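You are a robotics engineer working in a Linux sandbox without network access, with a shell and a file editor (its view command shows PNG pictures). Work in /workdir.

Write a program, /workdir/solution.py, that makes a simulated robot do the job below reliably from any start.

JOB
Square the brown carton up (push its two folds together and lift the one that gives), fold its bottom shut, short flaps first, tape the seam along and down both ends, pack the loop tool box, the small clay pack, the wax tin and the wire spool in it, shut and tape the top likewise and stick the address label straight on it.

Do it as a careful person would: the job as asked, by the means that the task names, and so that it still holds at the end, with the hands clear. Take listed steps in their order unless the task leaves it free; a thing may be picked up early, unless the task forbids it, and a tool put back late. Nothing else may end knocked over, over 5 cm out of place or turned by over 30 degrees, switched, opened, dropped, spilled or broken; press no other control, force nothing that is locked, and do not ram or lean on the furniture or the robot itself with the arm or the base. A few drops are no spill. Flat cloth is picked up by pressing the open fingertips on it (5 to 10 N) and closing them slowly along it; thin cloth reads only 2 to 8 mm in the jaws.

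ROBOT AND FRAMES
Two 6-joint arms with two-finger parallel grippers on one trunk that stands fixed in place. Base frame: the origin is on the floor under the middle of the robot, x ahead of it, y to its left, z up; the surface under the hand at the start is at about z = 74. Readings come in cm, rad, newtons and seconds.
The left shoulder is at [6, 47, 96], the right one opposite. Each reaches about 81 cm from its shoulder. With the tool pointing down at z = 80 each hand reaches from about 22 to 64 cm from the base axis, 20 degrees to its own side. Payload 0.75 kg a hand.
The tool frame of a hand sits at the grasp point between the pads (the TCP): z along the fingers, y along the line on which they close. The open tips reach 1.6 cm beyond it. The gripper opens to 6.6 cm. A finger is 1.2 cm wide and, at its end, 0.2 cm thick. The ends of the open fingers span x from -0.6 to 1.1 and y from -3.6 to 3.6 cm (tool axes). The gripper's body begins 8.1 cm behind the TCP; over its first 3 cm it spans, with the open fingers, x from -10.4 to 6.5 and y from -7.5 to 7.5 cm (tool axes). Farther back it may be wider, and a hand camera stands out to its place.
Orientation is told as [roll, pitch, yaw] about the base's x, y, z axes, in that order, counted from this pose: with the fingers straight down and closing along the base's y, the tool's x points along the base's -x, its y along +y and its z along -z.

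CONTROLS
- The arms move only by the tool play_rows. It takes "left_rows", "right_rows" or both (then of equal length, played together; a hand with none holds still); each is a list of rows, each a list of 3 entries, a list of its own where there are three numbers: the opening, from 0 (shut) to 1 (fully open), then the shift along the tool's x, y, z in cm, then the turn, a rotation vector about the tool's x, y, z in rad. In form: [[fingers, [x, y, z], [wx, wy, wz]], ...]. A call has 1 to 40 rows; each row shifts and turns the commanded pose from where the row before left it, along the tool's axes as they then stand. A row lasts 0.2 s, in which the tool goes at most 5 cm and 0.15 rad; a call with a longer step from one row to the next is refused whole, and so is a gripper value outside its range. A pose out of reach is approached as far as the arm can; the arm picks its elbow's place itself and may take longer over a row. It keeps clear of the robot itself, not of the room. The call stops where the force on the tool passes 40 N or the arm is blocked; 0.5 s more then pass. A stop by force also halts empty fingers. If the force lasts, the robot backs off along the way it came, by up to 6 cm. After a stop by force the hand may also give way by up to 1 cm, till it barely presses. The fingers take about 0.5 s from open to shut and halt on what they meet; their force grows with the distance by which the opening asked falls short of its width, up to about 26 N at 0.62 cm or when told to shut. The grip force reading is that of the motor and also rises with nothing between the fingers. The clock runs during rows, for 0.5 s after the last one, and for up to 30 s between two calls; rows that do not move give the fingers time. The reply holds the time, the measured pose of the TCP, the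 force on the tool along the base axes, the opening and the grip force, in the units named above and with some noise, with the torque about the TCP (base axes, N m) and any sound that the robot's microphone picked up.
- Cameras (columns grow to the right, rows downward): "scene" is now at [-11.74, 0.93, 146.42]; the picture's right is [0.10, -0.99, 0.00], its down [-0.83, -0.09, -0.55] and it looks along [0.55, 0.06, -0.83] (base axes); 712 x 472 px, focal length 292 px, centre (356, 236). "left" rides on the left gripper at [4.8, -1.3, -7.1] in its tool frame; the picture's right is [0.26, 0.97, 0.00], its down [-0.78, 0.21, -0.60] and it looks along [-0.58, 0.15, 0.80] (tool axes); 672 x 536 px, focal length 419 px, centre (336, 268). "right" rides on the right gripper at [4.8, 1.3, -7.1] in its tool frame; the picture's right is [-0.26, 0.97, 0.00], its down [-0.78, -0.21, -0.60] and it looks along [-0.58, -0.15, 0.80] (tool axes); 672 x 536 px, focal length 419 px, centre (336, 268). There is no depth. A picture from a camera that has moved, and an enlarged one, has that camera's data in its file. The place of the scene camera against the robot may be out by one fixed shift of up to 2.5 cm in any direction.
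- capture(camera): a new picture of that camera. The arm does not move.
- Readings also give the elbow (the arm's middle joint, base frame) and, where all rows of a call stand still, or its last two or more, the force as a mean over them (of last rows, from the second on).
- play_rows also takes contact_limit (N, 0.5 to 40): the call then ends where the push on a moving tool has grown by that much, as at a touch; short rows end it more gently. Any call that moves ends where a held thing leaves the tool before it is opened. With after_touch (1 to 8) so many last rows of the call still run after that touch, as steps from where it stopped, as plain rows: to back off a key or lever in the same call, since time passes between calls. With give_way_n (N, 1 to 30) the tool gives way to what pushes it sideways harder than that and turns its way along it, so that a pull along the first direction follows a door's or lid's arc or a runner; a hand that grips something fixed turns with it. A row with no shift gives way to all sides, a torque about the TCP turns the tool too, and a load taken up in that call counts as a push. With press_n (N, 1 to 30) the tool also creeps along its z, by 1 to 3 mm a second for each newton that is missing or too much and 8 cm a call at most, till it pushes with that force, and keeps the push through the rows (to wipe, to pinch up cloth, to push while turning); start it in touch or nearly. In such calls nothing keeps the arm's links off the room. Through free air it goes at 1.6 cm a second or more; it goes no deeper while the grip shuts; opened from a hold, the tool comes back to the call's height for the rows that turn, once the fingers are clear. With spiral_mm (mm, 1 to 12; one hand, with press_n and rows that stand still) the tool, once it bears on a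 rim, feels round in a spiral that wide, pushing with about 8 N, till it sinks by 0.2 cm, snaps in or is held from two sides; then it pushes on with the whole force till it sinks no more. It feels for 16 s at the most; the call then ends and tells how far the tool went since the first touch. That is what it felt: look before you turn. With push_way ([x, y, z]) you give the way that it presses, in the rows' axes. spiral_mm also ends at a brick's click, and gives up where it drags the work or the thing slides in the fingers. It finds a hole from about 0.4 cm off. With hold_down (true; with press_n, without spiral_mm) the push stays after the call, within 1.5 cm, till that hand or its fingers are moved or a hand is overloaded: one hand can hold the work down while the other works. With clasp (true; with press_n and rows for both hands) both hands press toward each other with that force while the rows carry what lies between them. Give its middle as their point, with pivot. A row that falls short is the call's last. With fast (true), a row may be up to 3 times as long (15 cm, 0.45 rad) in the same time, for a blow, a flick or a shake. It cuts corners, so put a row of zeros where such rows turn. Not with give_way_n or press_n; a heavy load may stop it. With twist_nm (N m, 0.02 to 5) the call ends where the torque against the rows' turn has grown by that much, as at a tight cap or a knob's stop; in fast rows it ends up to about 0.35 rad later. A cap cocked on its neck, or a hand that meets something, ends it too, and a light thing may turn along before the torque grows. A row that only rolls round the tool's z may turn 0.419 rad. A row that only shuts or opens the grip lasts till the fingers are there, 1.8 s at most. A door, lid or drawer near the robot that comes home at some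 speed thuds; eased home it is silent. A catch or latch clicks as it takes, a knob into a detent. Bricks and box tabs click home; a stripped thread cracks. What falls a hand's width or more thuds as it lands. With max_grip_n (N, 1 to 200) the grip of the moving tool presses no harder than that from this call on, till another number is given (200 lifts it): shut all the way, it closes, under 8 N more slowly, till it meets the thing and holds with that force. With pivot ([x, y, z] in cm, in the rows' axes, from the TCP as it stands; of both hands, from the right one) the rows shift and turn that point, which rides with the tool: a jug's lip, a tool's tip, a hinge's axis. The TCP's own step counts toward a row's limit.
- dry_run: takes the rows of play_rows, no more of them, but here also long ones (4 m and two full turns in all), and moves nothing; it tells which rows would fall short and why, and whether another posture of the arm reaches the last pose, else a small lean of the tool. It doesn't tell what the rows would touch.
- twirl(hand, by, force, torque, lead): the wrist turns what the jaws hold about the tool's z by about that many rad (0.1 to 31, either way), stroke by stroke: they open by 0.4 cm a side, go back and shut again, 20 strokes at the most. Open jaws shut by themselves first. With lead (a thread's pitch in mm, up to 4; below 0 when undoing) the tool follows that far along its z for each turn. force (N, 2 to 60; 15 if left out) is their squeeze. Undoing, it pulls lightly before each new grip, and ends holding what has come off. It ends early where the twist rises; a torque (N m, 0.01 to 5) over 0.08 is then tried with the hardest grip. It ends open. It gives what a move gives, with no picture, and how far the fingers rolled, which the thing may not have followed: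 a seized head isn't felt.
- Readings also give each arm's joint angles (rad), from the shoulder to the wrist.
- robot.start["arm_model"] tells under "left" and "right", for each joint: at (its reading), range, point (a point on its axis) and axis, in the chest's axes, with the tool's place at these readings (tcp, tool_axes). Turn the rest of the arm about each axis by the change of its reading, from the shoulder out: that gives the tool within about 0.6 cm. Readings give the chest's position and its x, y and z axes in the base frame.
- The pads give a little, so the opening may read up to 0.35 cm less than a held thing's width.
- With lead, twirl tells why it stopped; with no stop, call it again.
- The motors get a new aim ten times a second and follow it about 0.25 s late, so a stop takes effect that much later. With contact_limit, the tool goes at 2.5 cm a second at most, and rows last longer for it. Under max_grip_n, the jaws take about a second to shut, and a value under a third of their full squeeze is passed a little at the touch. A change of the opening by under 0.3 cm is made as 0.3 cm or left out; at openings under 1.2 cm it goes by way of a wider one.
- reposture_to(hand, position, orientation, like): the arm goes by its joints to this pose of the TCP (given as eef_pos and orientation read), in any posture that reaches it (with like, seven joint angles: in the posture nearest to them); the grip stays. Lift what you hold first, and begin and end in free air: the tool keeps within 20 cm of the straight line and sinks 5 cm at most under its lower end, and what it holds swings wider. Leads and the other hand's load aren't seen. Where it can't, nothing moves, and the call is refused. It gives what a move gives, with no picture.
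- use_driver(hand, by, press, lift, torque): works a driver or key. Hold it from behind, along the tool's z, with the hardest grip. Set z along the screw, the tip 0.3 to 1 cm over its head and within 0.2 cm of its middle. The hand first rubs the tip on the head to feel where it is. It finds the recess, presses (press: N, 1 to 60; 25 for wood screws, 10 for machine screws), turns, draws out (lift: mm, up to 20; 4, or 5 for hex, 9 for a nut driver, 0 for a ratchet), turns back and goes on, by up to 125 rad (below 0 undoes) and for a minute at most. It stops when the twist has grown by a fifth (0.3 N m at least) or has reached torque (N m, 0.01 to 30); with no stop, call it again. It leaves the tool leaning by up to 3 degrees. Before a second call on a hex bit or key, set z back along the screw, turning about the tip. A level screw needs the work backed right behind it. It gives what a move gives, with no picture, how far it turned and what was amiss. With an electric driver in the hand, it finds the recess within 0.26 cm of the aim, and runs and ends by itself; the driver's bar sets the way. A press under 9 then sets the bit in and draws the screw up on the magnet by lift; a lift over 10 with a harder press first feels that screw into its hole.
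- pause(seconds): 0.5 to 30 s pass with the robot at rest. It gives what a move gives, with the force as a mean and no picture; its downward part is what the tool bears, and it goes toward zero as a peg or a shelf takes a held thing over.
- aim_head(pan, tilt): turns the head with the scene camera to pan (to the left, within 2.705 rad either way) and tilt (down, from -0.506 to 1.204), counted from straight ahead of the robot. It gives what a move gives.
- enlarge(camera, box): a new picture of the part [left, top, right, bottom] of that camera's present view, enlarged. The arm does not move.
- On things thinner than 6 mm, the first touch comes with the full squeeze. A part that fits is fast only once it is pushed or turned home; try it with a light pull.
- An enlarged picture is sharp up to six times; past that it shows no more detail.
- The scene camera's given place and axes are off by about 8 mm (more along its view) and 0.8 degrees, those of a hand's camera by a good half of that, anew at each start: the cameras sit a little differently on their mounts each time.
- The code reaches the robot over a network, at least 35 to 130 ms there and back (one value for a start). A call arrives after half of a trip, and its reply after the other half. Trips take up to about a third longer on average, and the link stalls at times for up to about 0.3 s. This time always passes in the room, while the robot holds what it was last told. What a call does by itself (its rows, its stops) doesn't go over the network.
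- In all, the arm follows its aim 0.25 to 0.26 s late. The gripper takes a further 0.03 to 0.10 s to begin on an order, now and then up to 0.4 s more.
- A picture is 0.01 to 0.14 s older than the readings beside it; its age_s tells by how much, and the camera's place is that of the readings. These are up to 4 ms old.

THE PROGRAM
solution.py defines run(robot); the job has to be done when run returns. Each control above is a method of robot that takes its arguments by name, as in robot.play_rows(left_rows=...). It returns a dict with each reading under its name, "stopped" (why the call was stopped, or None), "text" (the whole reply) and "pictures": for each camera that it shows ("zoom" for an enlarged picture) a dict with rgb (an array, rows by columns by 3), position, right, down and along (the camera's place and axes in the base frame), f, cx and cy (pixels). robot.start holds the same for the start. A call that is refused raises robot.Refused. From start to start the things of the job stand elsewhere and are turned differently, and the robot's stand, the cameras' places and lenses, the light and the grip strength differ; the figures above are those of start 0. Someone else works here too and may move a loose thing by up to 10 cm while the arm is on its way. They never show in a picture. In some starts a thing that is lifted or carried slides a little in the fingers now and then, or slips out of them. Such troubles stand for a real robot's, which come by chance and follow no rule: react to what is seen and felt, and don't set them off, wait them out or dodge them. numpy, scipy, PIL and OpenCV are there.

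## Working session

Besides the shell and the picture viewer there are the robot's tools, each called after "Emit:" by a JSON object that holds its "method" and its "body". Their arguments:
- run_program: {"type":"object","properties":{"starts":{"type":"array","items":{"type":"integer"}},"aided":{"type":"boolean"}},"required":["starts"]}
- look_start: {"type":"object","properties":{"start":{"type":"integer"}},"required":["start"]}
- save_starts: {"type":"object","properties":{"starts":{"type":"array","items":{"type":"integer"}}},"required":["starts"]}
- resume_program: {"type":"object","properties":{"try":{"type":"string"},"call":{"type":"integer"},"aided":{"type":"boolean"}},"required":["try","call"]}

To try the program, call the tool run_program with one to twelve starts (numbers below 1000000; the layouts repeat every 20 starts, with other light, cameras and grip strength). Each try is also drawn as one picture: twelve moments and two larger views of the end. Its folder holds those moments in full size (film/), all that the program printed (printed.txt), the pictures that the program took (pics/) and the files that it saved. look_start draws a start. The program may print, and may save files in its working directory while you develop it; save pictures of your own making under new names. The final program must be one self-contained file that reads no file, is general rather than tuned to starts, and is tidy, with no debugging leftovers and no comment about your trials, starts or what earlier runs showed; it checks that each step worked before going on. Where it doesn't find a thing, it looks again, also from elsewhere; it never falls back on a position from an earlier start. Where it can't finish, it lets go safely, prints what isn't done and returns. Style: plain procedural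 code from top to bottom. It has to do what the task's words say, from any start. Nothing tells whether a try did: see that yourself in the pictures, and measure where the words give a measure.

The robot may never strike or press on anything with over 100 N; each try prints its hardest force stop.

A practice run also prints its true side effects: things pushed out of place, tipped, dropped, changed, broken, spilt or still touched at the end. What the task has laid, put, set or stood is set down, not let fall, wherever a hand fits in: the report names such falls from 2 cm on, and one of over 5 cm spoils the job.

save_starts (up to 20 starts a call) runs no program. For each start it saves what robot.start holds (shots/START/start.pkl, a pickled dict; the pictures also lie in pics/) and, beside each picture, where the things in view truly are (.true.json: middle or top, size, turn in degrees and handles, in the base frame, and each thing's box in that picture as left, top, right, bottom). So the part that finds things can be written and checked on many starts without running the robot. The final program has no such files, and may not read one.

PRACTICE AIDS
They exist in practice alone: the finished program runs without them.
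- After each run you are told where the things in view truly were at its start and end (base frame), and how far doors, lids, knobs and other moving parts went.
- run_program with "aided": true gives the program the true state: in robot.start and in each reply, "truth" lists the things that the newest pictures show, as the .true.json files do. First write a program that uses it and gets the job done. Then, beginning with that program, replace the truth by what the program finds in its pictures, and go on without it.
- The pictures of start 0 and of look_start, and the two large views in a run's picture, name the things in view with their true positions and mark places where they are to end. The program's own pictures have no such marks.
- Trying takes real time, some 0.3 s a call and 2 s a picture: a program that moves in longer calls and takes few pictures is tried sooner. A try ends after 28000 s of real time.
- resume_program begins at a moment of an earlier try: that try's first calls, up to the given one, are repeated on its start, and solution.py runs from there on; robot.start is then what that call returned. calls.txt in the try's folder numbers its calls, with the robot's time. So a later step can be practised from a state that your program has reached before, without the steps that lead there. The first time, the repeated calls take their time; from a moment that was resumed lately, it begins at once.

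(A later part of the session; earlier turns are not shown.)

```bash
cd /workdir && cat dev/motion.py
```

```text
import re
from contextlib import suppress
from functools import partial
from itertools import product

import cv2
import numpy as np
from scipy.ndimage import map_coordinates
from scipy.optimize import least_squares
from scipy.spatial.transform import Rotation as Rot

HANDS = ('left', 'right')
TABLE = 74.0
UP = np.array([0.0, 0.0, 1.0])
DOWN = np.diag([-1.0, 1.0, -1.0])
SHOULDER = {'left': np.array([6.0, 47.0, 96.0]), 'right': np.array([6.0, -47.0, 96.0])}
PARK = {'left': np.array([25.0, 55.0, 110.0]), 'right': np.array([25.0, -55.0, 110.0])}
SIGN = {'left': -1, 'right': 1}
Q_LOW = np.array([-3.054, -1.815, 0.035, -3.054, -1.8326, -3.054])
Q_HIGH = np.array([3.054, 1.2217, 3.1067, 3.054, 2.199, 3.054])
HAND_LENGTH = 19.97
TIP = np.array([0.25, 0.0, 1.56])
STIFFNESS = np.array([140.0, 290.0, 450.0, 65.0, 180.0, 20.0])
SAG = np.radians([0.0, 0.19, 0.075, 0.55, 0.25, 0.0])
FRICTION = np.radians([0.17, 0.35, 0.25, 0.26, 0.22, 0.18])
LOAD_FRICTION = np.radians([0.0, 0.085, 0.06, 0.0, 0.0, 0.0])
S = {}


class Mishap(Exception):
    """Something did not go as planned; the step may be tried again."""


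# ---------------------------------------------------------------- geometry

def first(row):
    return row[0]


def vec(*v):
    return np.array(v, float)


def unit(v):
    return np.asarray(v, float) / np.linalg.norm(v)


def turn(v):
    return Rot.from_rotvec(np.asarray(v, float)).as_matrix()


def rotvec(R):
    return Rot.from_matrix(R).as_rotvec()


def cos_sin(degrees):
    return np.cos(np.radians(degrees)), np.sin(np.radians(degrees))


def rx(degrees):
    c, s = cos_sin(degrees)
    return np.array([[1, 0, 0], [0, c, -s], [0, s, c]])


def ry(degrees):
    c, s = cos_sin(degrees)
    return np.array([[c, 0, s], [0, 1, 0], [-s, 0, c]])


def rz(degrees):
    c, s = cos_sin(degrees)
    return np.array([[c, -s, 0], [s, c, 0], [0, 0, 1]])


def axes(z, x=None, y=None):
    """The rotation with the given z axis whose x (or y) axis is nearest to the given one."""
    z = unit(z)
    if x is None:
        x = np.cross(y, z)
    x = unit(np.asarray(x, float) - z * np.dot(x, z))
    return np.stack([x, np.cross(z, x), z], 1)


# ---------------------------------------------------------------- the arms

def links(hand, q):
    """Joint axes, elbow, wrist and the tool's axes."""
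    s, d = SIGN[hand], np.degrees(q)
    upper = rz(s * d[0]) @ ry(d[1])
    fore = upper @ ry(d[2])
    rolled = fore @ rz(s * d[3])
    R = rolled @ ry(d[4]) @ rz(s * d[5])
    elbow = SHOULDER[hand] + upper @ vec(6, 0, 30)
    hinges = np.array([s * UP, upper[:, 1], upper[:, 1], s * fore[:, 2], rolled[:, 1], s * R[:, 2]])
    return hinges, elbow, elbow + 30 * fore[:, 2], R


def fk(hand, q):
    _, _, wrist, R = links(hand, q)
    return wrist + HAND_LENGTH * R[:, 2], R


def ik(hand, p, R, flip=1):
    """Joint angles for a pose, with the wrist bent to the side given by flip."""
    s = SIGN[hand]
    w = np.asarray(p) - HAND_LENGTH * R[:, 2] - SHOULDER[hand]
    upper, kink = np.hypot(6, 30), np.arctan2(6, 30)
    c = np.clip((w @ w - upper ** 2 - 900) / (60 * upper), -1, 1)
    bend = np.arccos(c)
    q0 = np.arctan2(w[1], w[0])
    q1 = np.arctan2(np.hypot(w[0], w[1]), w[2]) - np.arctan2(30 * np.sin(bend), upper + 30 * c) - kink
    M = (rz(np.degrees(q0)) @ ry(np.degrees(q1 + bend + kink))).T @ R
    return vec(s * q0, q1, bend + kink, s * np.arctan2(flip * M[1, 2], flip * M[0, 2]),
               flip * np.arccos(np.clip(M[2, 2], -1, 1)), s * np.arctan2(flip * M[2, 1], -flip * M[2, 0]))


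def slack(q):
    """How far a posture is from the joints' ends, the stretched arm and the straight wrist."""
    return min((q - Q_LOW).min(), (Q_HIGH - q).min(), q[2] - 0.45, abs(q[4]) - 0.15, 2.0 - q[4])


def ease(hand, path, flip=1):
    """The least slack along a path; below zero also where the wrist would have to spin round."""
    q = np.array([ik(hand, *point[:2], flip) for point in path])
    return min(min(slack(a) for a in q), 1 - np.abs(np.diff(q, axis=0)).max(initial=0))


def leverage(hand, q, point):
    """Rows: the torque in N m at each joint for 1 N at the point."""
    hinges, elbow, wrist, _ = links(hand, q)
    roots = np.array([SHOULDER[hand], SHOULDER[hand], elbow, elbow, wrist, wrist])
    return np.cross(hinges, point - roots) / 100


def weight(hand, q):
    """The torque of the arm's own weight at each joint."""
    _, elbow, wrist, R = links(hand, q)
    parts = ((2, 7.8, 0.35 * SHOULDER[hand] + 0.65 * elbow), (3, 2.9, 0.6 * elbow + 0.4 * wrist),
             (4, 3.9, 0.2 * elbow + 0.8 * wrist), (6, 7.8, wrist + R @ vec(-1, 0, 9)))
    return -sum(load * leverage(hand, q, centre)[:, 2] * (np.arange(6) < last) for last, load, centre in parts)


def note(reply):
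    S['read'].update({key: value for key, value in reply.items() if key != 'pictures'})
    return reply


def read_pose(hand):
    r = S['read']
    return np.array(r[hand + '_eef_pos']), Rot.from_euler('xyz', r[hand + '_orientation']).as_matrix() @ DOWN


def read_joints(hand):
    return np.delete(S['read'][hand + '_joint angles'], 2)


def joints(hand):
    return read_joints(hand) + S[hand]['offset']


def pose(hand):
    return fk(hand, joints(hand))


def tip(hand):
    p, R = pose(hand)
    return p + R @ TIP


def width(hand):
    return S['read'][hand + '_width']


def begin(robot):
    S.clear()
    S.update(read={}, heard=[], things={}, stance='lying')
    note(robot.start)
    for hand in HANDS:
        S[hand] = dict(offset=np.zeros(6), mount=np.zeros(6), grip=1.0)
        hold(hand, None)
        anchor(robot, hand)
        rest(hand)


def hold(hand, name, least=0):
    """Notes what a hand holds, and the width under which it has been lost."""
    S[hand].update(holds=name, least=least, load=None, contact=TIP)


def rest(hand):
    """Takes the place where the arm stands for its aim."""
    arm = S[hand]
    arm.update(aim=pose(hand), q=joints(hand), way=np.zeros(6), trim=np.zeros(6), push=np.zeros(3), strain=np.zeros(6),
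               goal=(*arm['sent'], arm['grip']))


def command(hand, q):
    """The pose to ask for so that the soft, rubbing joints come to rest at q, bearing their load and pushing as wanted."""
    arm = S[hand]
    p, R = fk(hand, q)
    strain = leverage(hand, q, p + R @ arm['contact']) @ arm['push'] / STIFFNESS
    if arm['load'] is not None:
        strain += arm['load'][0] * leverage(hand, q, p + R @ arm['load'][1])[:, 2] / STIFFNESS
    arm.update(way=np.clip(arm['way'] + (q - arm['q'] + strain - arm['strain']) / 0.004, -1, 1), q=q, strain=strain)
    torque = weight(hand, q)
    lead = arm['way'] * (FRICTION + LOAD_FRICTION * np.abs(torque)) - SAG * torque + strain + arm['trim']
    return fk(hand, q - arm['offset'] + lead)


def rebend(robot, hand, p, R, flip):
    """Goes to a pose high in free air, with the wrist bent to the given side."""
    arm, q = S[hand], ik(hand, p, R, flip) - S[hand]['offset']
    arm['sent'] = fk(hand, q)
    note(robot.reposture_to(hand=hand, position=arm['sent'][0].tolist(), like=np.insert(q, 2, 0).tolist(),
                            orientation=Rot.from_matrix(arm['sent'][1] @ DOWN.T).as_euler('xyz').tolist()))
    rest(hand)


def swing(robot, hand, p, R):
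    """Goes to a pose by the joints, through free air, never below the straight line."""
    arm = S[hand]
    start, goal = arm['q'], ik(hand, p, R, np.sign(arm['q'][4]))
    low, path = arm['aim'][0][2], []
    for t in np.linspace(0, 1, 2 + int(np.abs((goal - start) * vec(2, 2, 1.5, 1, 1, 1)).max() / 0.12))[1:]:
        place, facing = fk(hand, start + (goal - start) * t)
        place[2] = max(place[2], low + (p[2] - low) * t)
        path.append((place, facing))
    arm['trim'] = np.zeros(6)
    play(robot, {hand: path})


def park(robot, *hands):
    for hand in hands:
        if S[hand]['q'][4] < 0:
            rebend(robot, hand, PARK[hand], DOWN, 1)
        swing(robot, hand, PARK[hand], DOWN)


def line(a, b, step=2.0, angle=0.1, count=None):
    w = rotvec(a[1].T @ b[1])
    if count is None:
        count = int(max(1, np.ceil(np.linalg.norm(b[0] - a[0]) / step), np.ceil(np.linalg.norm(w) / angle)))
    return [(a[0] + (b[0] - a[0]) * t, a[1] @ turn(w * t)) for t in np.arange(1, count + 1) / count]


def play(robot, paths, **options):
    """Leads the hands along lists of poses, in step with each other; a pose may carry an opening and a push."""
    hands, goals = tuple(paths) if options else HANDS, []
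    for k in range(max(len(path) for path in paths.values())):
        for hand, path in paths.items():
            arm, point = S[hand], path[min(k, len(path) - 1)]
            arm.update(zip(('aim', 'grip', 'push'), (point[:2], *point[2:])))
            arm['goal'] = (*command(hand, ik(hand, *arm['aim'], np.sign(arm['q'][4]))), float(np.clip(arm['grip'], 0, 1)))
        goals.append({hand: S[hand]['goal'] for hand in hands})
    while goals:
        goals = goals[send(robot, goals, **options):]
        for hand in HANDS:
            if width(hand) < S[hand]['least']:
                lost = S[hand]['holds']
                hold(hand, None)
                raise Mishap(f'the {lost} is not in the {hand} hand')


def send(robot, goals, **options):
    """Plays as many goals as fit into one call and tells how many were reached."""
    trail, reached = {hand: [S[hand]['sent']] for hand in goals[0]}, []
    for k, goal in enumerate(goals):
        pieces = max(len(line(trail[hand][-1], goal[hand], 4.8, 0.145)) for hand in trail)
        reached += [k] * (pieces - 1) + [k + 1]
        for hand in trail:
            trail[hand] += [(p, R, goal[hand][2]) for p, R in line(trail[hand][-1], goal[hand], count=pieces)]
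    rows = {hand + '_rows': [[b[2], (a[1].T @ (b[0] - a[0])).tolist(), rotvec(a[1].T @ b[1]).tolist()]
                             for a, b in zip(poses, poses[1:41])] for hand, poses in trail.items()}
    reply = note(robot.play_rows(**rows, **options))
    why, last = reply['stopped'], min(40, len(reached))
    S['heard'] += re.findall(r'\w+', ' '.join(re.findall(r'heard:(.*)', reply['text'])))
    for hand in trail:
        S[hand]['sent'] = read_pose(hand) if why else trail[hand][last][:2]
    if why:
        row = re.search(r'row (\d+)', why)
        if not (row and 'left the tool' in why):
            raise Mishap(why)
        return min(reached[min(int(row[1]), last) - 1], len(goals) - 1)
    for hand in re.findall(r'(left|right) hand out of reach', reply['text']):
        anchor(robot, hand)
        if hand in trail and np.linalg.norm(S[hand]['sent'][0] - trail[hand][last][0]) > 3.5:
            raise Mishap(f'a pose is out of reach of the {hand} hand')
    return reached[last - 1]


def anchor(robot, hand):
    """Makes the commanded pose known again by sending the arm to where it stands."""
    r, S[hand]['sent'] = S['read'], read_pose(hand)
    try:
        note(robot.reposture_to(hand=hand, position=list(r[hand + '_eef_pos']), orientation=list(r[hand + '_orientation']),
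                                like=list(r[hand + '_joint angles'])))
    except robot.Refused:
        pass


def move(robot, hand, p, R=None, step=2.0):
    play(robot, {hand: line(S[hand]['aim'], (p, S[hand]['aim'][1] if R is None else R), step)})


def shift(robot, hand, d, step=2.0):
    move(robot, hand, S[hand]['aim'][0] + d, step=step)


def grip(robot, hand, opening, rows=2, **options):
    S[hand]['grip'] = opening
    play(robot, {hand: [S[hand]['aim']] * rows}, **options)


def press(robot, hand, push, rows=6):
    """Changes the force with which a hand pushes where it stands."""
    arm = S[hand]
    play(robot, {hand: [(*arm['aim'], arm['grip'], f) for f in np.linspace(arm['push'], push, rows + 1)[1:]]})


def settle(robot, *hands, within=0.15, times=3):
    """Trims the commands till the hands stand at their aims."""
    for _ in range(times):
        off = [h for h in hands if within < np.linalg.norm(pose(h)[0] - S[h]['aim'][0]) < 4]
        if not off:
            break
        for hand in off:
            arm = S[hand]
            error = arm['q'] - joints(hand)
            worth = np.abs(error) > 0.0015
            arm['way'] = np.where(worth, np.sign(error), arm['way'])
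            arm['trim'] = arm['trim'] + error * worth
        play(robot, {hand: [S[hand]['aim']] * 2 for hand in off})
```

```bash
cd /workdir && cat dev/back.py
```

```text
from front import *


# ---------------------------------------------------------------- packing
# For each item: how far beside the seam it goes, on what height it stands, and the tool's tilt toward the middle.

PACKING = {'loop tool box': (3.2, 0, 14), 'clay pack': (-3.2, 0, -14), 'wire spool': (3.2, 2.6, 10), 'wax tin': (-3.2, 3.3, -10)}


def spread_flaps(robot):
    """Bends the long flaps so far outward that the hand fits between them."""
    look_at_carton(robot, *ALL_FLAPS)
    bend_long_flaps(robot, packing_station(), 4.5, -55)
    for hand in HANDS:
        let_go(robot, hand)
    look_at_carton(robot, *ALL_FLAPS)
    return S['carton'][[NEAR, FAR]].max() < -12


def put_in(robot, name, box):
    """Sets a held item down in the middle of the carton, where the short flaps will not sweep."""
    (c, u, w), (aside, level, tilt), (offset, facing) = box, PACKING[name], in_hand(vec(0, 0, 0), *USUAL)

    def holding(along, height, share):
        R = turn(-np.radians(tilt * share) * u) @ axes(UP, x=u)
        floor = TABLE + 0.9 + level + share * ITEMS[name][0][1] / 2 * abs(cos_sin(tilt)[1])
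        return vec(*c[:2], floor + height * (17.5 - level)) + along * u + aside * share * w + R @ (offset - TABLE * UP), R @ facing

    shift(robot, 'left', 10 * UP)
    path = [holding(*key) for key in through([(20, 1, 0), (10, 1, 0), (3, 1, 0), (0.5, 0.6, 0.3), (0, 0.35, 0.9), (0, 0.12, 1)], 4)]
    swing(robot, 'left', *holding(22, 1, 0))
    play(robot, {'left': path})
    settle(robot, 'left')
    DEBUG(robot, 'over', 'left', quiet=True)
    move(robot, 'left', *holding(0, 0, 1), step=0.5)
    DEBUG(robot, 'down', 'left')
    release(robot, name)
    del S['things'][name]
    withdraw(robot, 'left', 3, 0)
    play(robot, {'left': path[-6:3:-1]})
    DEBUG(robot, 'packed', name)


def pack(robot, name):
    if name in S['things']:
        box = look_at_carton(robot, *ALL_FLAPS)
        find_item(close_up(robot, vec(*item_place(name)[:2], TABLE + 2), 19), name, item_place(name), 13)
        if best_grasp(name, item_place(name), [USUAL])[0] < 0:
            shift_item(robot, name)
        else:
            pick(robot, name, [USUAL])
            put_in(robot, name, box)
    return name not in S['things']


# ---------------------------------------------------------------- the label

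def on_label(point, yaw, pitch, skew):
    """The pose with the jaws flat on a point of the label, which runs on toward yaw and down by pitch."""
    return at(point, rz(yaw) @ ry(pitch) @ rz(skew) @ axes([1, 0, 0], y=-UP))


def at_label(skew, back=0, up=0, ahead=0):
    """The pose for pinching the label's free end, with the hand skewed in its plane; or so far off it."""
    place = S['things']['label'][:3]
    point = vec(1.2 + skew / 130 - LABEL[0] / 2 + ahead, 0, LABEL[3] + up) - back * rz(skew)[:, 0]
    return on_label(placed(point, place), place[2], 14, skew)


def label_skew():
    """The least skew at which the hand comes to the label clear of all else."""
    def merit(skew):
        path = [at_label(skew), at_label(skew, 3, 0.5), at_label(skew, 4, 4.5), at_label(skew, 0, 11, 2)]
        room = min(clearance(hull(*point, 0.35), others('label', 'feeder')) for point in path)
        return min(room, 30 * ease('left', path, -1), 3) + skew / 100

    DEBUG(None, 'note', 'skews', [merit(skew) for skew in range(0, -46, -15)])
    return max(range(0, -46, -15), key=merit)


def take_label(robot):
    """Pinches the label's free end and peels it off upward."""
    look_for_label(robot)
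    S['skew'] = skew = label_skew()
    rebend(robot, 'left', *at_label(skew, 6, 17), -1)
    S['left']['grip'] = 1
    move(robot, 'left', *at_label(skew, 7, 11))
    if not find_label(take(robot, 'left'), S['things']['label'][:2], 12):
        raise Mishap('the label is not where it was')
    approach(robot, 'left', *at_label(skew, 3, 0.5), 0.35, 4 * UP)
    move(robot, 'left', *at_label(skew), step=0.5)
    settle(robot, 'left')
    DEBUG(robot, 'at', 'left')
    hold('left', 'label')
    grip(robot, 'left', 0, 4)
    move(robot, 'left', *at_label(skew, 0, 6.6, 1.8), step=0.4)
    shift(robot, 'left', 5 * UP, step=0.7)
    DEBUG(robot, 'off', 'left')
    DEBUG(robot, 'film', tip('left'))


def lay_label(robot, box, middle):
    """Lowers the label till its free end lies on the carton, pins that with the right hand and lets the other end go."""
    (_, u, w), skew = box, S['skew']

    def holding(along, height, pitch):
        return on_label(middle + along * u + height * UP, np.degrees(np.arctan2(-u[1], -u[0])), pitch * (1 - skew / 53), skew)

    swing(robot, 'left', *holding(10, 10, 8))
    move(robot, 'left', *holding(3.4, 6, 8))
    settle(robot, 'left')
    DEBUG(robot, 'film', middle)
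    play(robot, {'left': [holding(*key) for key in through([(3.4, 6, 8), (3.4, 3.6, 8), (3.9, 2.2, 12), (4.2, 1.3, 16)], 6)]})
    DEBUG(robot, 'film', middle)
    approach(robot, 'right', *wiping(middle, u, -4.2, 1.5, 0, 0)[:3], 7 * UP - 2 * u)
    play(robot, {'right': [wiping(middle, u, *key) for key in through([(-4.2, 1.5, 0, 0), (-4.2, 0.3, 0, 0), (-4.2, 0.3, 0, 7)])]})
    DEBUG(robot, 'pinned', *HANDS)
    hold('left', None)
    play(robot, {'left': [(*holding(*key), 0.2) for key in through([(4.2, 1.9, 16), (4.2, 1.9, 16), (7.5, 2.2, 16), (11, 6, 20)], 6)]})
    move(robot, 'left', *holding(16, 18, 10))
    park(robot, 'left')
    DEBUG(robot, 'film', middle)


def wiping(middle, u, along, height, gap, push):
    return *at(middle + along * u + height * UP, leaning(-u, 35, u)), max(AJAR, gap / 6.6), -push * UP


def wipe_label(robot, box, middle):
    """With the carton held, dabs the label down from its pinned end on, then wipes along its middle and its edges."""
    hold_far_flap(robot, box)
    keys = [(-4.2, 0.3, 0, 7), (-4.2, 0.3, 0, 0)]
    for along in (-1.5, 1.5):
        keys += [(along - 1.5, 2, 0, 0), (along, 1.2, 0, 0), (along, 0.3, 0, 4), (along, 0.3, 0, 0)]
    for gap in (0, 4.6):
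        keys += [(keys[-1][0], 2.5, 0, 0), (5, 2.5, gap, 0), (5, 0.3, gap, 0), (5, 0.3, gap, 7)]
        keys += [(along, 0.3, gap, 7) for along in (2, -1.5, -5)] + [(-5, 0.3, gap, 0)]
    play(robot, {'right': [wiping(middle, box[1], *key) for key in through(keys)]})
    withdraw(robot, 'right', 6, 5)
    lift_left_hand(robot, box[2])


def label_carton(robot):
    c, u, w = box = bring_to_station(robot)
    S['things']['carton'] = (*S['carton'][:3], WIDTH + 1, LENGTH + 1, 0, WALL + 0.5)
    take_label(robot)
    middle = c - 3.1 * w - S['skew'] / 25 * u + 0.2 * UP
    lay_label(robot, box, middle)
    wipe_label(robot, box, middle)
    look_at_carton(robot)
    return True


# ---------------------------------------------------------------- the job

def put_down(robot, hand):
    held = S[hand]['holds']
    if held == 'tape gun':
        lift_gun(robot, box_at(S['carton']))
        return_gun(robot)
    elif held in ITEMS:
        set_down(robot, held, *S['grasp'], 20)


def get_clear(robot, hand):
    hold(hand, None)
    grip(robot, hand, max(0.6, min(1, (width(hand) + 1) / 6.6)), 3, max_grip_n=200)
    if pose(hand)[0][2] < 104:
        withdraw(robot, hand, 5, 1)
        shift(robot, hand, max(0, 102 - S[hand]['aim'][0][2]) * UP)
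    park(robot, hand)


def recover(robot):
    """Puts down what the hands hold and takes them clear, the right one first."""
    for hand, action in product(HANDS[::-1], (put_down, get_clear)):
        for _ in range(3):
            for each in HANDS:
                anchor(robot, each)
                rest(each)
            with suppress(Mishap, robot.Refused):
                action(robot, hand)
                break


def persist(robot, what, step, tries):
    """Repeats a step till its check passes."""
    for S['attempt'] in range(tries):
        try:
            if step(robot):
                return True
        except (Mishap, robot.Refused) as trouble:
            print(f'While trying to {what}: {trouble}')
            DEBUG(robot, 'mishap', trouble)
            recover(robot)
    return False


def shutting(end):
    return [(f"fold the {end}'s short flaps", fold_short_flaps, 3), (f"fold the {end}'s long flaps", fold_long_flaps, 3),
            (f'tape the {end}', tape_seam, 3)]


STEPS = [('calibrate on the flat carton', get_bearings, 3), ('find the things', survey, 2), ('make room', make_room, 12),
         ('square the carton up', square_up, 9), ('stand it up', stand_up, 3), *shutting('bottom'), ('turn it over', turn_over, 6),
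         ('spread its long flaps', spread_flaps, 3), *[(f'pack the {name}', partial(pack, name=name), 6) for name in PACKING],
         *shutting('top'), ('stick the label on', label_carton, 3)]


def run(robot):
    begin(robot)
    for k, step in enumerate(STEPS):
        if not persist(robot, *step):
            print('Not done:', '; '.join(what for what, _, _ in STEPS[k:]))
            return
    print('The carton is packed, taped and labelled.')
```

```bash
cd /workdir && cat dev/front.py
```

```text
from job import *


# ---------------------------------------------------------------- surveying the table

def look_for_item(robot, name):
    last = [(*S['things'][name][:2], 13)] if name in S['things'] else []
    look_for(robot, name, lambda shot, *where: find_item(shot, name, *where), last + [(43, 21, 23), (42, 45, 22), (42, -20, 22)])


def look_for_label(robot):
    last = [(*S['things']['label'][:2], 12)] if 'label' in S['things'] else []
    look_for(robot, 'label', find_label, last + [(53, 16, 14), (48, 20, 24)])


def note_flat(place):
    S['flat'], S['things']['carton'] = place, (*place, LENGTH + WIDTH, WALL + 2 * FLAP, 0, 1.2)


def get_bearings(robot):
    note_flat(calibrate(robot))
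    S['overview'] = take(robot, 'scene')
    S['edge'] = table_edge(S['overview'])
    S['station'] = vec(np.clip(S['edge'] + 6.5, 33.5, 37), -10.4, 11)
    return True


def survey(robot):
    look_for_gun(robot)
    look_for_label(robot)
    shot = close_up(robot, vec(45, 25, TABLE), 29)
    find_tub(shot, (46, 45), 14)
    for name in ITEMS:
        if not find_item(shot, name, (43, 21), 23):
            look_for_item(robot, name)
    plan_room()
    return True


# ---------------------------------------------------------------- picking the items
# The style of a grasp is the tool's lean along the item, its tilt across it and how far from the middle it grips.

USUAL = (16, 0, 0)


def in_hand(place, lean, tilt, slide):
    """The tool's pose on an item that lies at a place."""
    R = rz(place[2]) @ rx(tilt) @ leaning(vec(1, 0, 0), lean, vec(1, 0, 0))
    return at(placed(vec(slide - lean / 50, 0, 0.9 + abs(tilt) / 30), place), R)


def item_place(name):
    return vec(*S['things'][name][:3])


def item_opening(name, play=2.2):
    return min(1, (ITEMS[name][0][1] + play) / 6.6)


def over_item(p, R):
    """The pose from which the hand's camera sees the item that the given pose would grip."""
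    return p + 11.5 * UP + 6 * unit(R[:, 0] * vec(1, 1, 0)), R


def grasp_merit(name, place, style):
    """Above zero where the left hand can reach an item at a place and fits in there."""
    p, R = in_hand(place, *style)
    reach = ease('left', [(p, R), (p + 9 * UP, R), over_item(p, R)])
    if reach < 0:
        return reach - 5
    points = hull(p, R, item_opening(name))
    room = min(clearance(points, others(name)), points[:len(BODY_POINTS), 2].min() - TABLE)
    return min(room, 12 * reach, 1.8) + 0.1 * reach


def best_grasp(name, place, styles):
    """The merit, the place with the yaw that the hand takes, and the style of the best grasp."""
    turned = [place + vec(0, 0, angle) for angle in range(0, 360, 20 if ITEMS[name][0][2] else 180)]
    choices = [(grasp_merit(name, place, style), place, style) for place in turned for style in styles]
    return max(choices, key=lambda choice: choice[0] - np.abs(np.subtract(choice[2], USUAL)) @ vec(0.004, 0.025, 0.06))


def all_styles(name):
    spare = (ITEMS[name][0][0] - ITEMS[name][0][1]) / 2.1
    return [(lean, tilt, slide) for lean in (-25, -12, 0, 16, 30, 42, 52) for tilt in (-14, 0, 14)
            for slide in {-spare, -spare / 2, 0, spare / 2, spare}]


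def sight_item(robot, name, styles):
    """Brings the left hand over an item, following it if it has been moved; gives its place and the style of the grasp."""
    for _ in range(4):
        merit, known, style = best_grasp(name, item_place(name), styles)
        DEBUG(robot, 'grasp', name, known, merit, style)
        if merit < 0:
            break
        p, R = over_item(*in_hand(known, *style))
        S['left']['grip'] = item_opening(name)
        swing(robot, 'left', p + 7 * UP, R)
        move(robot, 'left', p)
        if not find_item(take(robot, 'left'), name, known, 12):
            look_for_item(robot, name)
        elif np.linalg.norm((item_place(name) - known)[:2]) < 1.5:
            place = item_place(name)
            place[2] = known[2] + (0 if ITEMS[name][0][2] else (place[2] - known[2] + 90) % 180 - 90)
            return place, style
    raise Mishap(f'the {name} lies where it cannot be gripped')


def pick(robot, name, styles):
    place, style = S['grasp'] = sight_item(robot, name, styles)
    p, R = in_hand(place, *style)
    move(robot, 'left', p + 10 * UP, R)
    move(robot, 'left', p + 4.5 * UP)
    settle(robot, 'left')
    shot = take(robot, 'left')
    there = covered(shot, item_colour(shot, name), [solid(S['things'][name])])[1]
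    DEBUG(robot, 'item', name + ' there', there, shot)
    if there < 0.05:
        raise Mishap(f'the {name} has been moved')
    move(robot, 'left', p, step=0.7)
    settle(robot, 'left', within=0.25, times=1)
    hold('left', name, 2)
    grip(robot, 'left', 0, 7, max_grip_n=12)
    DEBUG(None, 'width', 'left')
    if width('left') > ITEMS[name][0][1] + 0.7:
        hold('left', None)
        raise Mishap(f'the {name} is not held squarely')
    shift(robot, 'left', 5 * UP, step=1)


def release(robot, name):
    hold('left', None)
    grip(robot, 'left', item_opening(name, 1.3), 4, max_grip_n=200)


def set_down(robot, name, place, style, lift):
    """Carries the held item to a place, at least so high, and lets it go there."""
    p, R = in_hand(place, *style)
    shift(robot, 'left', max(0, p[2] + lift - S['left']['aim'][0][2]) * UP)
    swing(robot, 'left', p + lift * UP, R)
    move(robot, 'left', p + 1.5 * UP)
    settle(robot, 'left')
    move(robot, 'left', p - 0.15 * UP, step=0.4)
    S['things'][name] = (*place, *ITEMS[name][0])
    release(robot, name)
    shift(robot, 'left', 18 * UP)


# ---------------------------------------------------------------- making room

def packing_station():
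    return S['station'] + vec(0, 3, -4)


def packing_merit(name, place):
    """The merit of the usual grasp when the carton stands ready to be packed."""
    present, S['things']['carton'] = S['things']['carton'], (*packing_station(), 23, 23, 0, 17.5)
    merit = best_grasp(name, place, [USUAL])[0]
    S['things']['carton'] = present
    return merit


def out_of_the_way(thing):
    """How far a thing keeps from the room that the work on the carton needs."""
    return np.maximum(beside(S['room'], thing), S['room'][:, 2] - TABLE - thing[6]).min()


def free_place(name, start, style):
    """A place near by, out of the way of the work, where a held item can be set down and taken again."""
    size, choices = ITEMS[name][0], []
    footprint = solid((0, 0, 0, *size)) - TABLE * UP if size[2] else lattice(*np.outer((*size[:2], 0), (-0.5, 0.5)), spacing=1.5)
    tub = S['things'].get('tub', (46, 37))
    for place in lattice((S['edge'] + 4, 58), (12, tub[1] + 2), (0, 0), spacing=2):
        for place in place + np.outer(range(0, 180, 180 if size[2] else 20), UP):
            points = placed(footprint, place)
            room = min(clearance(points, others(name)), points[:, 0].min() - S['edge'] + 1, out_of_the_way((*place, *size)) + 0.8)
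            if room > 1.8 and (place[0] < tub[0] or place[1] < tub[1] - 9):
                choices.append((min(room, 4) - 0.04 * np.linalg.norm((place - start)[:2]), place))
    for _, place in sorted(choices, key=first, reverse=True):
        merit, place, _ = best_grasp(name, place, [style])
        if min(merit, packing_merit(name, place)) > 0.9:
            return place
    return start


def shift_item(robot, name):
    pick(robot, name, all_styles(name))
    start, style = S['grasp']
    goal = free_place(name, start, style)
    DEBUG(robot, 'goal', name, goal)
    room = min(clearance(np.vstack([solid((*place, *ITEMS[name][0])), hull(*in_hand(place, *style), 1)]) + 5 * UP, others(name))
               for place in np.linspace(start, goal, 12))
    set_down(robot, name, goal, style, 5 if room > 0.8 else 13)


def make_room(robot):
    """Sets aside an item that is in the way, or that the hand could not take later; done when there is none."""
    park(robot, *HANDS)
    shot = close_up(robot, vec(45, 28, TABLE), 32)
    for name in ITEMS:
        if not find_item(shot, name, item_place(name), 12):
            look_for_item(robot, name)
    misplaced = [name for name in ITEMS if out_of_the_way(S['things'][name]) < 0.5 or packing_merit(name, item_place(name)) < 0.4]
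    if misplaced:
        shift_item(robot, max(misplaced, key=lambda name: best_grasp(name, item_place(name), all_styles(name))[0]))
    return not misplaced


# ---------------------------------------------------------------- squaring the carton

def at_left_fold(flat, gap, height, lean, push=0):
    e = rz(flat[2])[:, 0]
    return *at(placed(vec(-18.5 - gap, 0, height), flat), leaning(-e, lean, e)), 0.75, push * e


def at_right_fold(flat, angle, gap, below, push=0):
    e, (c, s) = rz(flat[2])[:, 0], cos_sin(angle)
    return *at(placed(vec(4.1 + 15 * c + gap, 0, 15 * s - below), flat), leaning(e, 4, e)), 0.75, -push * e


def squaring_room(flat):
    """Points that the carton and the hands come to as it is squared."""
    sheet = lattice((-18.7, 18.7), (-12.6, 12.6), (0, 0))
    wall = lattice((0, 10.6), (-12.6, 12.6), (0, 0)) @ [(-1, 0, 0.95), (0, 1, 0), UP] - vec(18.7, 0, 0)
    hands = [at_left_fold(flat, 1.3, 0, 20), at_left_fold(flat, 0.5, 0.2, 38), at_right_fold(flat, 0, 1.3, 0)]
    return np.vstack([placed(np.vstack([sheet, wall]), flat)] + [hull(*pose[:3]) for pose in hands])


def plan_room():
    """Chooses where the flat carton is to be squared, as far from the items as the gun and the feeder allow."""
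    def merit(flat):
        room = clearance(squaring_room(flat), others('carton', *ITEMS))
        return 3 * min(room, 2) - 0.25 * abs(flat[1] + 18) - 0.4 * (flat[0] - near) - 0.1 * abs(flat[2] + 82)

    near = max(37.5, S['edge'] + 9)
    S['goal'] = max(lattice((near, near + 4), (-23, -9), (-20, -14), spacing=1) * vec(1, 1, 5), key=merit)
    sheet = lattice((-18.7, 18.7), (-12.6, 12.6), (0, 0))
    S['room'] = np.vstack([squaring_room(S['goal']), placed(lattice((-11, 11), (-14, 19), (0, 0)), S['station'])]
                          + [placed(sheet, place) for place in np.linspace(S['flat'], S['goal'], 5)[1:]])
    DEBUG(None, 'goal', 'flat', S['flat'], S['goal'], merit(S['goal']))


def slide_flat(robot):
    """Drags the flat carton to its goal under the right hand's fingertips; it turns only while it slides."""
    def pressing(place, height, push):
        return *at(placed(vec(1, 0, height), place), rz(place[2] + 90) @ DOWN), 1, -push * UP

    for attempt in range(6):
        park(robot, *HANDS)
        note_flat(find_flat(robot, S['flat']))
        DEBUG(robot, 'goal', 'flat is', S['flat'])
        flat, goal = S['flat'], S['goal']
        if (np.abs(flat - goal) < vec(1, 1, 4) * (1 + attempt // 3)).all():
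            return
        approach(robot, 'right', *pressing(flat, 3, 0)[:3], 12 * UP)
        play(robot, {'right': [pressing(flat, *key) for key in through([(3, 0), (0.9, 0), (0.9, 12)])]})
        strokes = 1 + int(abs(goal[2] - flat[2]) / 20)
        play(robot, {'right': [pressing(flat + (goal - flat) * t - vec(3, 0, 0) * np.sin(np.pi * strokes * t) ** 2, 0.9, 12)
                               for t in np.linspace(0, 1, 10 + 10 * strokes)]})
        DEBUG(robot, 'dragged', 'right', quiet=True)
        play(robot, {'right': [pressing(goal, *key) for key in through([(0.9, 12), (0.9, 0), (12, 0)])]})
    raise Mishap('the flat carton could not be brought to a free place')


def push_open(robot, start, squeeze):
    """Pushes the folds together and lifts the right one, from an angle till the walls are past upright."""
    def both(keys, count):
        keys = through(keys, count)
        play(robot, {'left': [at_left_fold(flat, gap + (lean - 20) / 45, height + (lean - 20) / 70, lean, push)
                              for _, gap, _, height, lean, push in keys],
                     'right': [at_right_fold(flat, angle, gap, below, push) for angle, gap, below, _, _, push in keys]})

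    flat, angle = S['flat'], max(35, start + 15)
    approach(robot, 'left', *at_left_fold(flat, 1.4, 1.2, 20)[:3], 13 * UP)
    approach(robot, 'right', *at_right_fold(flat, start, 1.4, -1.2)[:3], 13 * UP)
    squeezed, lifted = (start + 2, 0, 0.6, -0.05, 20, squeeze), (angle, 0, 0.6, -0.05, 20, 10)
    both([(start, 1.4, -1.2, 1.2, 20, 0), (start, 1.4, 0.2, -0.05, 20, 0), (start, 0, 0.2, -0.05, 20, 0), squeezed], 5)
    DEBUG(robot, 'squeezed', *HANDS, quiet=True)
    both([squeezed, (start + 10, *squeezed[1:]), lifted], 8)
    DEBUG(robot, 'lifted', *HANDS, quiet=True)
    span = np.linalg.norm(at_right_fold(flat, angle, 0, 0.6)[0] - at_left_fold(flat, 0, 0, 4)[0])
    if np.linalg.norm(tip('right') - tip('left')) > span + 1.2:
        both([lifted, (start, 0, 0.2, -0.05, 20, 8), (start, 1.5, 0, 0, 20, 0), (start, 1.5, -14, 14, 20, 0)], 6)
        raise Mishap('the fold has not given')
    both([lifted, (angle + 20, 0, 1.3, -0.05, 38, 5), (angle + 40, 0, 1.5, -0.05, 38, 3), (100, 0, 1.5, -0.05, 38, 3)], 8)
    DEBUG(robot, 'upright', *HANDS, quiet=True)


def overbend(robot):
    """With the right fingers on the upper right fold, leans the walls far over to the left and eases them back."""
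    e = rz(S['flat'][2])[:, 0]
    R = leaning(-e, 22, e)

    def on_fold(angle, gap, below):
        c, s = cos_sin(angle)
        return placed(vec(3.5 + 15 * c + gap, 0, 15 * s + 0.6 - below), S['flat']) - R @ vec(-0.4, 0, 0.3), R, 0.75, np.zeros(3)

    play(robot, {'right': line(S['right']['aim'], on_fold(103, 0, 1)[:2], 0.5, 0.06)})
    S['left']['push'] = np.zeros(3)
    shift(robot, 'left', 7 * UP - 5 * e)
    shift(robot, 'left', 14 * UP - 8 * e)
    play(robot, {'right': [on_fold(*key) for key in through([(103, 0, 1), (135, 0, 0.6), (130, 0.3, 0), (100, 0.3, 0), (68, 0.3, 0)], 7)]})
    shift(robot, 'right', 3 * e + 12 * UP)


def work_creases(robot, start):
    """Presses the top wall over to the left as far as it goes, so that the carton comes to rest square."""
    e = rz(S['flat'][2])[:, 0]

    def on_top(angle, below):
        c, s = cos_sin(angle)
        return *at(placed(vec(0.5 + 15 * c, 0, 15 * s + 0.45 - below), S['flat']), leaning(e, 8, e)), 0.75

    approach(robot, 'right', *on_top(start, -1.2), 6 * UP)
    play(robot, {'right': [on_top(*key) for key in through([(start, -1.2), (start, 0.3), (100, 0.3), (130, 0), (144, 0)], 8)]})
    DEBUG(robot, 'pressed', 'right', quiet=True)
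    note(robot.pause(seconds=3))
    play(robot, {'right': [on_top(*key) for key in through([(144, 0), (120, -0.1), (92, -0.1), (92, -7)], 7)]})


def wall_angle(robot):
    """Looks at the lying carton; gives the angle to which its walls have risen."""
    def offset(skew):
        return 7.5 + HALF_WIDTH * cos_sin(skew)[1]

    park(robot, *HANDS)
    shot = close_up(robot, vec(*S['flat'][:2], TABLE + 6), 27)
    guesses = [vec(*beyond(S['flat'], -offset(skew)) + vec(0, 0, 90), skew, 0, 0, 0, 0) for skew in (-80, -55, -15)]
    S['carton'], edges, brown = max((fit_carton(shot, guess, 'lying', range(4)) for guess in guesses), key=lambda fit: fit[1] + fit[2])
    DEBUG(robot, 'carton', S['carton'], edges, brown, shot)
    note_flat(beyond(S['carton'][:3] - vec(0, 0, 90), offset(S['carton'][SKEW])))
    return 90 + S['carton'][SKEW]


def square_up(robot):
    """Opens the carton, or goes on bending its creases; done when it rests square."""
    angle = wall_angle(robot) if S['attempt'] else 0
    if angle < 10:
        slide_flat(robot)
        push_open(robot, 0, (20, 24, 17, 27)[S['attempt'] % 4])
        overbend(robot)
    elif angle < 55:
        push_open(robot, angle, 5)
        overbend(robot)
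    elif angle < 83:
        work_creases(robot, angle)
    return angle >= 83


def stand_up(robot):
    """Takes the lying carton by its upper near flap and stands it on its other end."""
    if S['attempt']:
        find_stance(robot, ('lying', 4, 0), ('on flaps', 3, 0))
    if S['stance'] == 'on flaps':
        return True
    look_at_carton(robot)
    e, n = rz(S['carton'][YAW] - 90)[:, :2].T
    hinge = carton_panels(S['carton'], 'lying')[3, 0] - WALL / 2 * n
    lean = turn(-np.radians(15) * e)
    start, R = hinge - 5.6 * lean @ n + 1.5 * e, lean @ axes(rz(10) @ n, x=e)
    place = S['station'] + vec(3, -2.5, 4)
    goal, yaw = placed(vec(7.5, -1.5, 25), place), place[YAW] - S['carton'][YAW]
    approach(robot, 'right', start - 7 * R[:, 2] - 1.6 * UP, R, 0.9, 9.6 * UP)
    move(robot, 'right', start, step=1)
    settle(robot, 'right')
    pinch_flap(robot, 'right')
    play(robot, {'right': [(start + (goal - start) * t + 9 * np.sin(np.pi * t ** 0.7) * UP, rz(yaw * t) @ turn(-np.radians(75) * t * e) @ R)
                           for t in np.linspace(0, 1, 25)[1:]]})
    shift(robot, 'right', -2.2 * UP, step=0.5)
    let_go(robot, 'right')
    S['stance'], S['carton'] = 'on flaps', vec(*place, -5, 0, 0, 0, 0)
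    look_at_carton(robot, NEAR, FAR)
    return True
```

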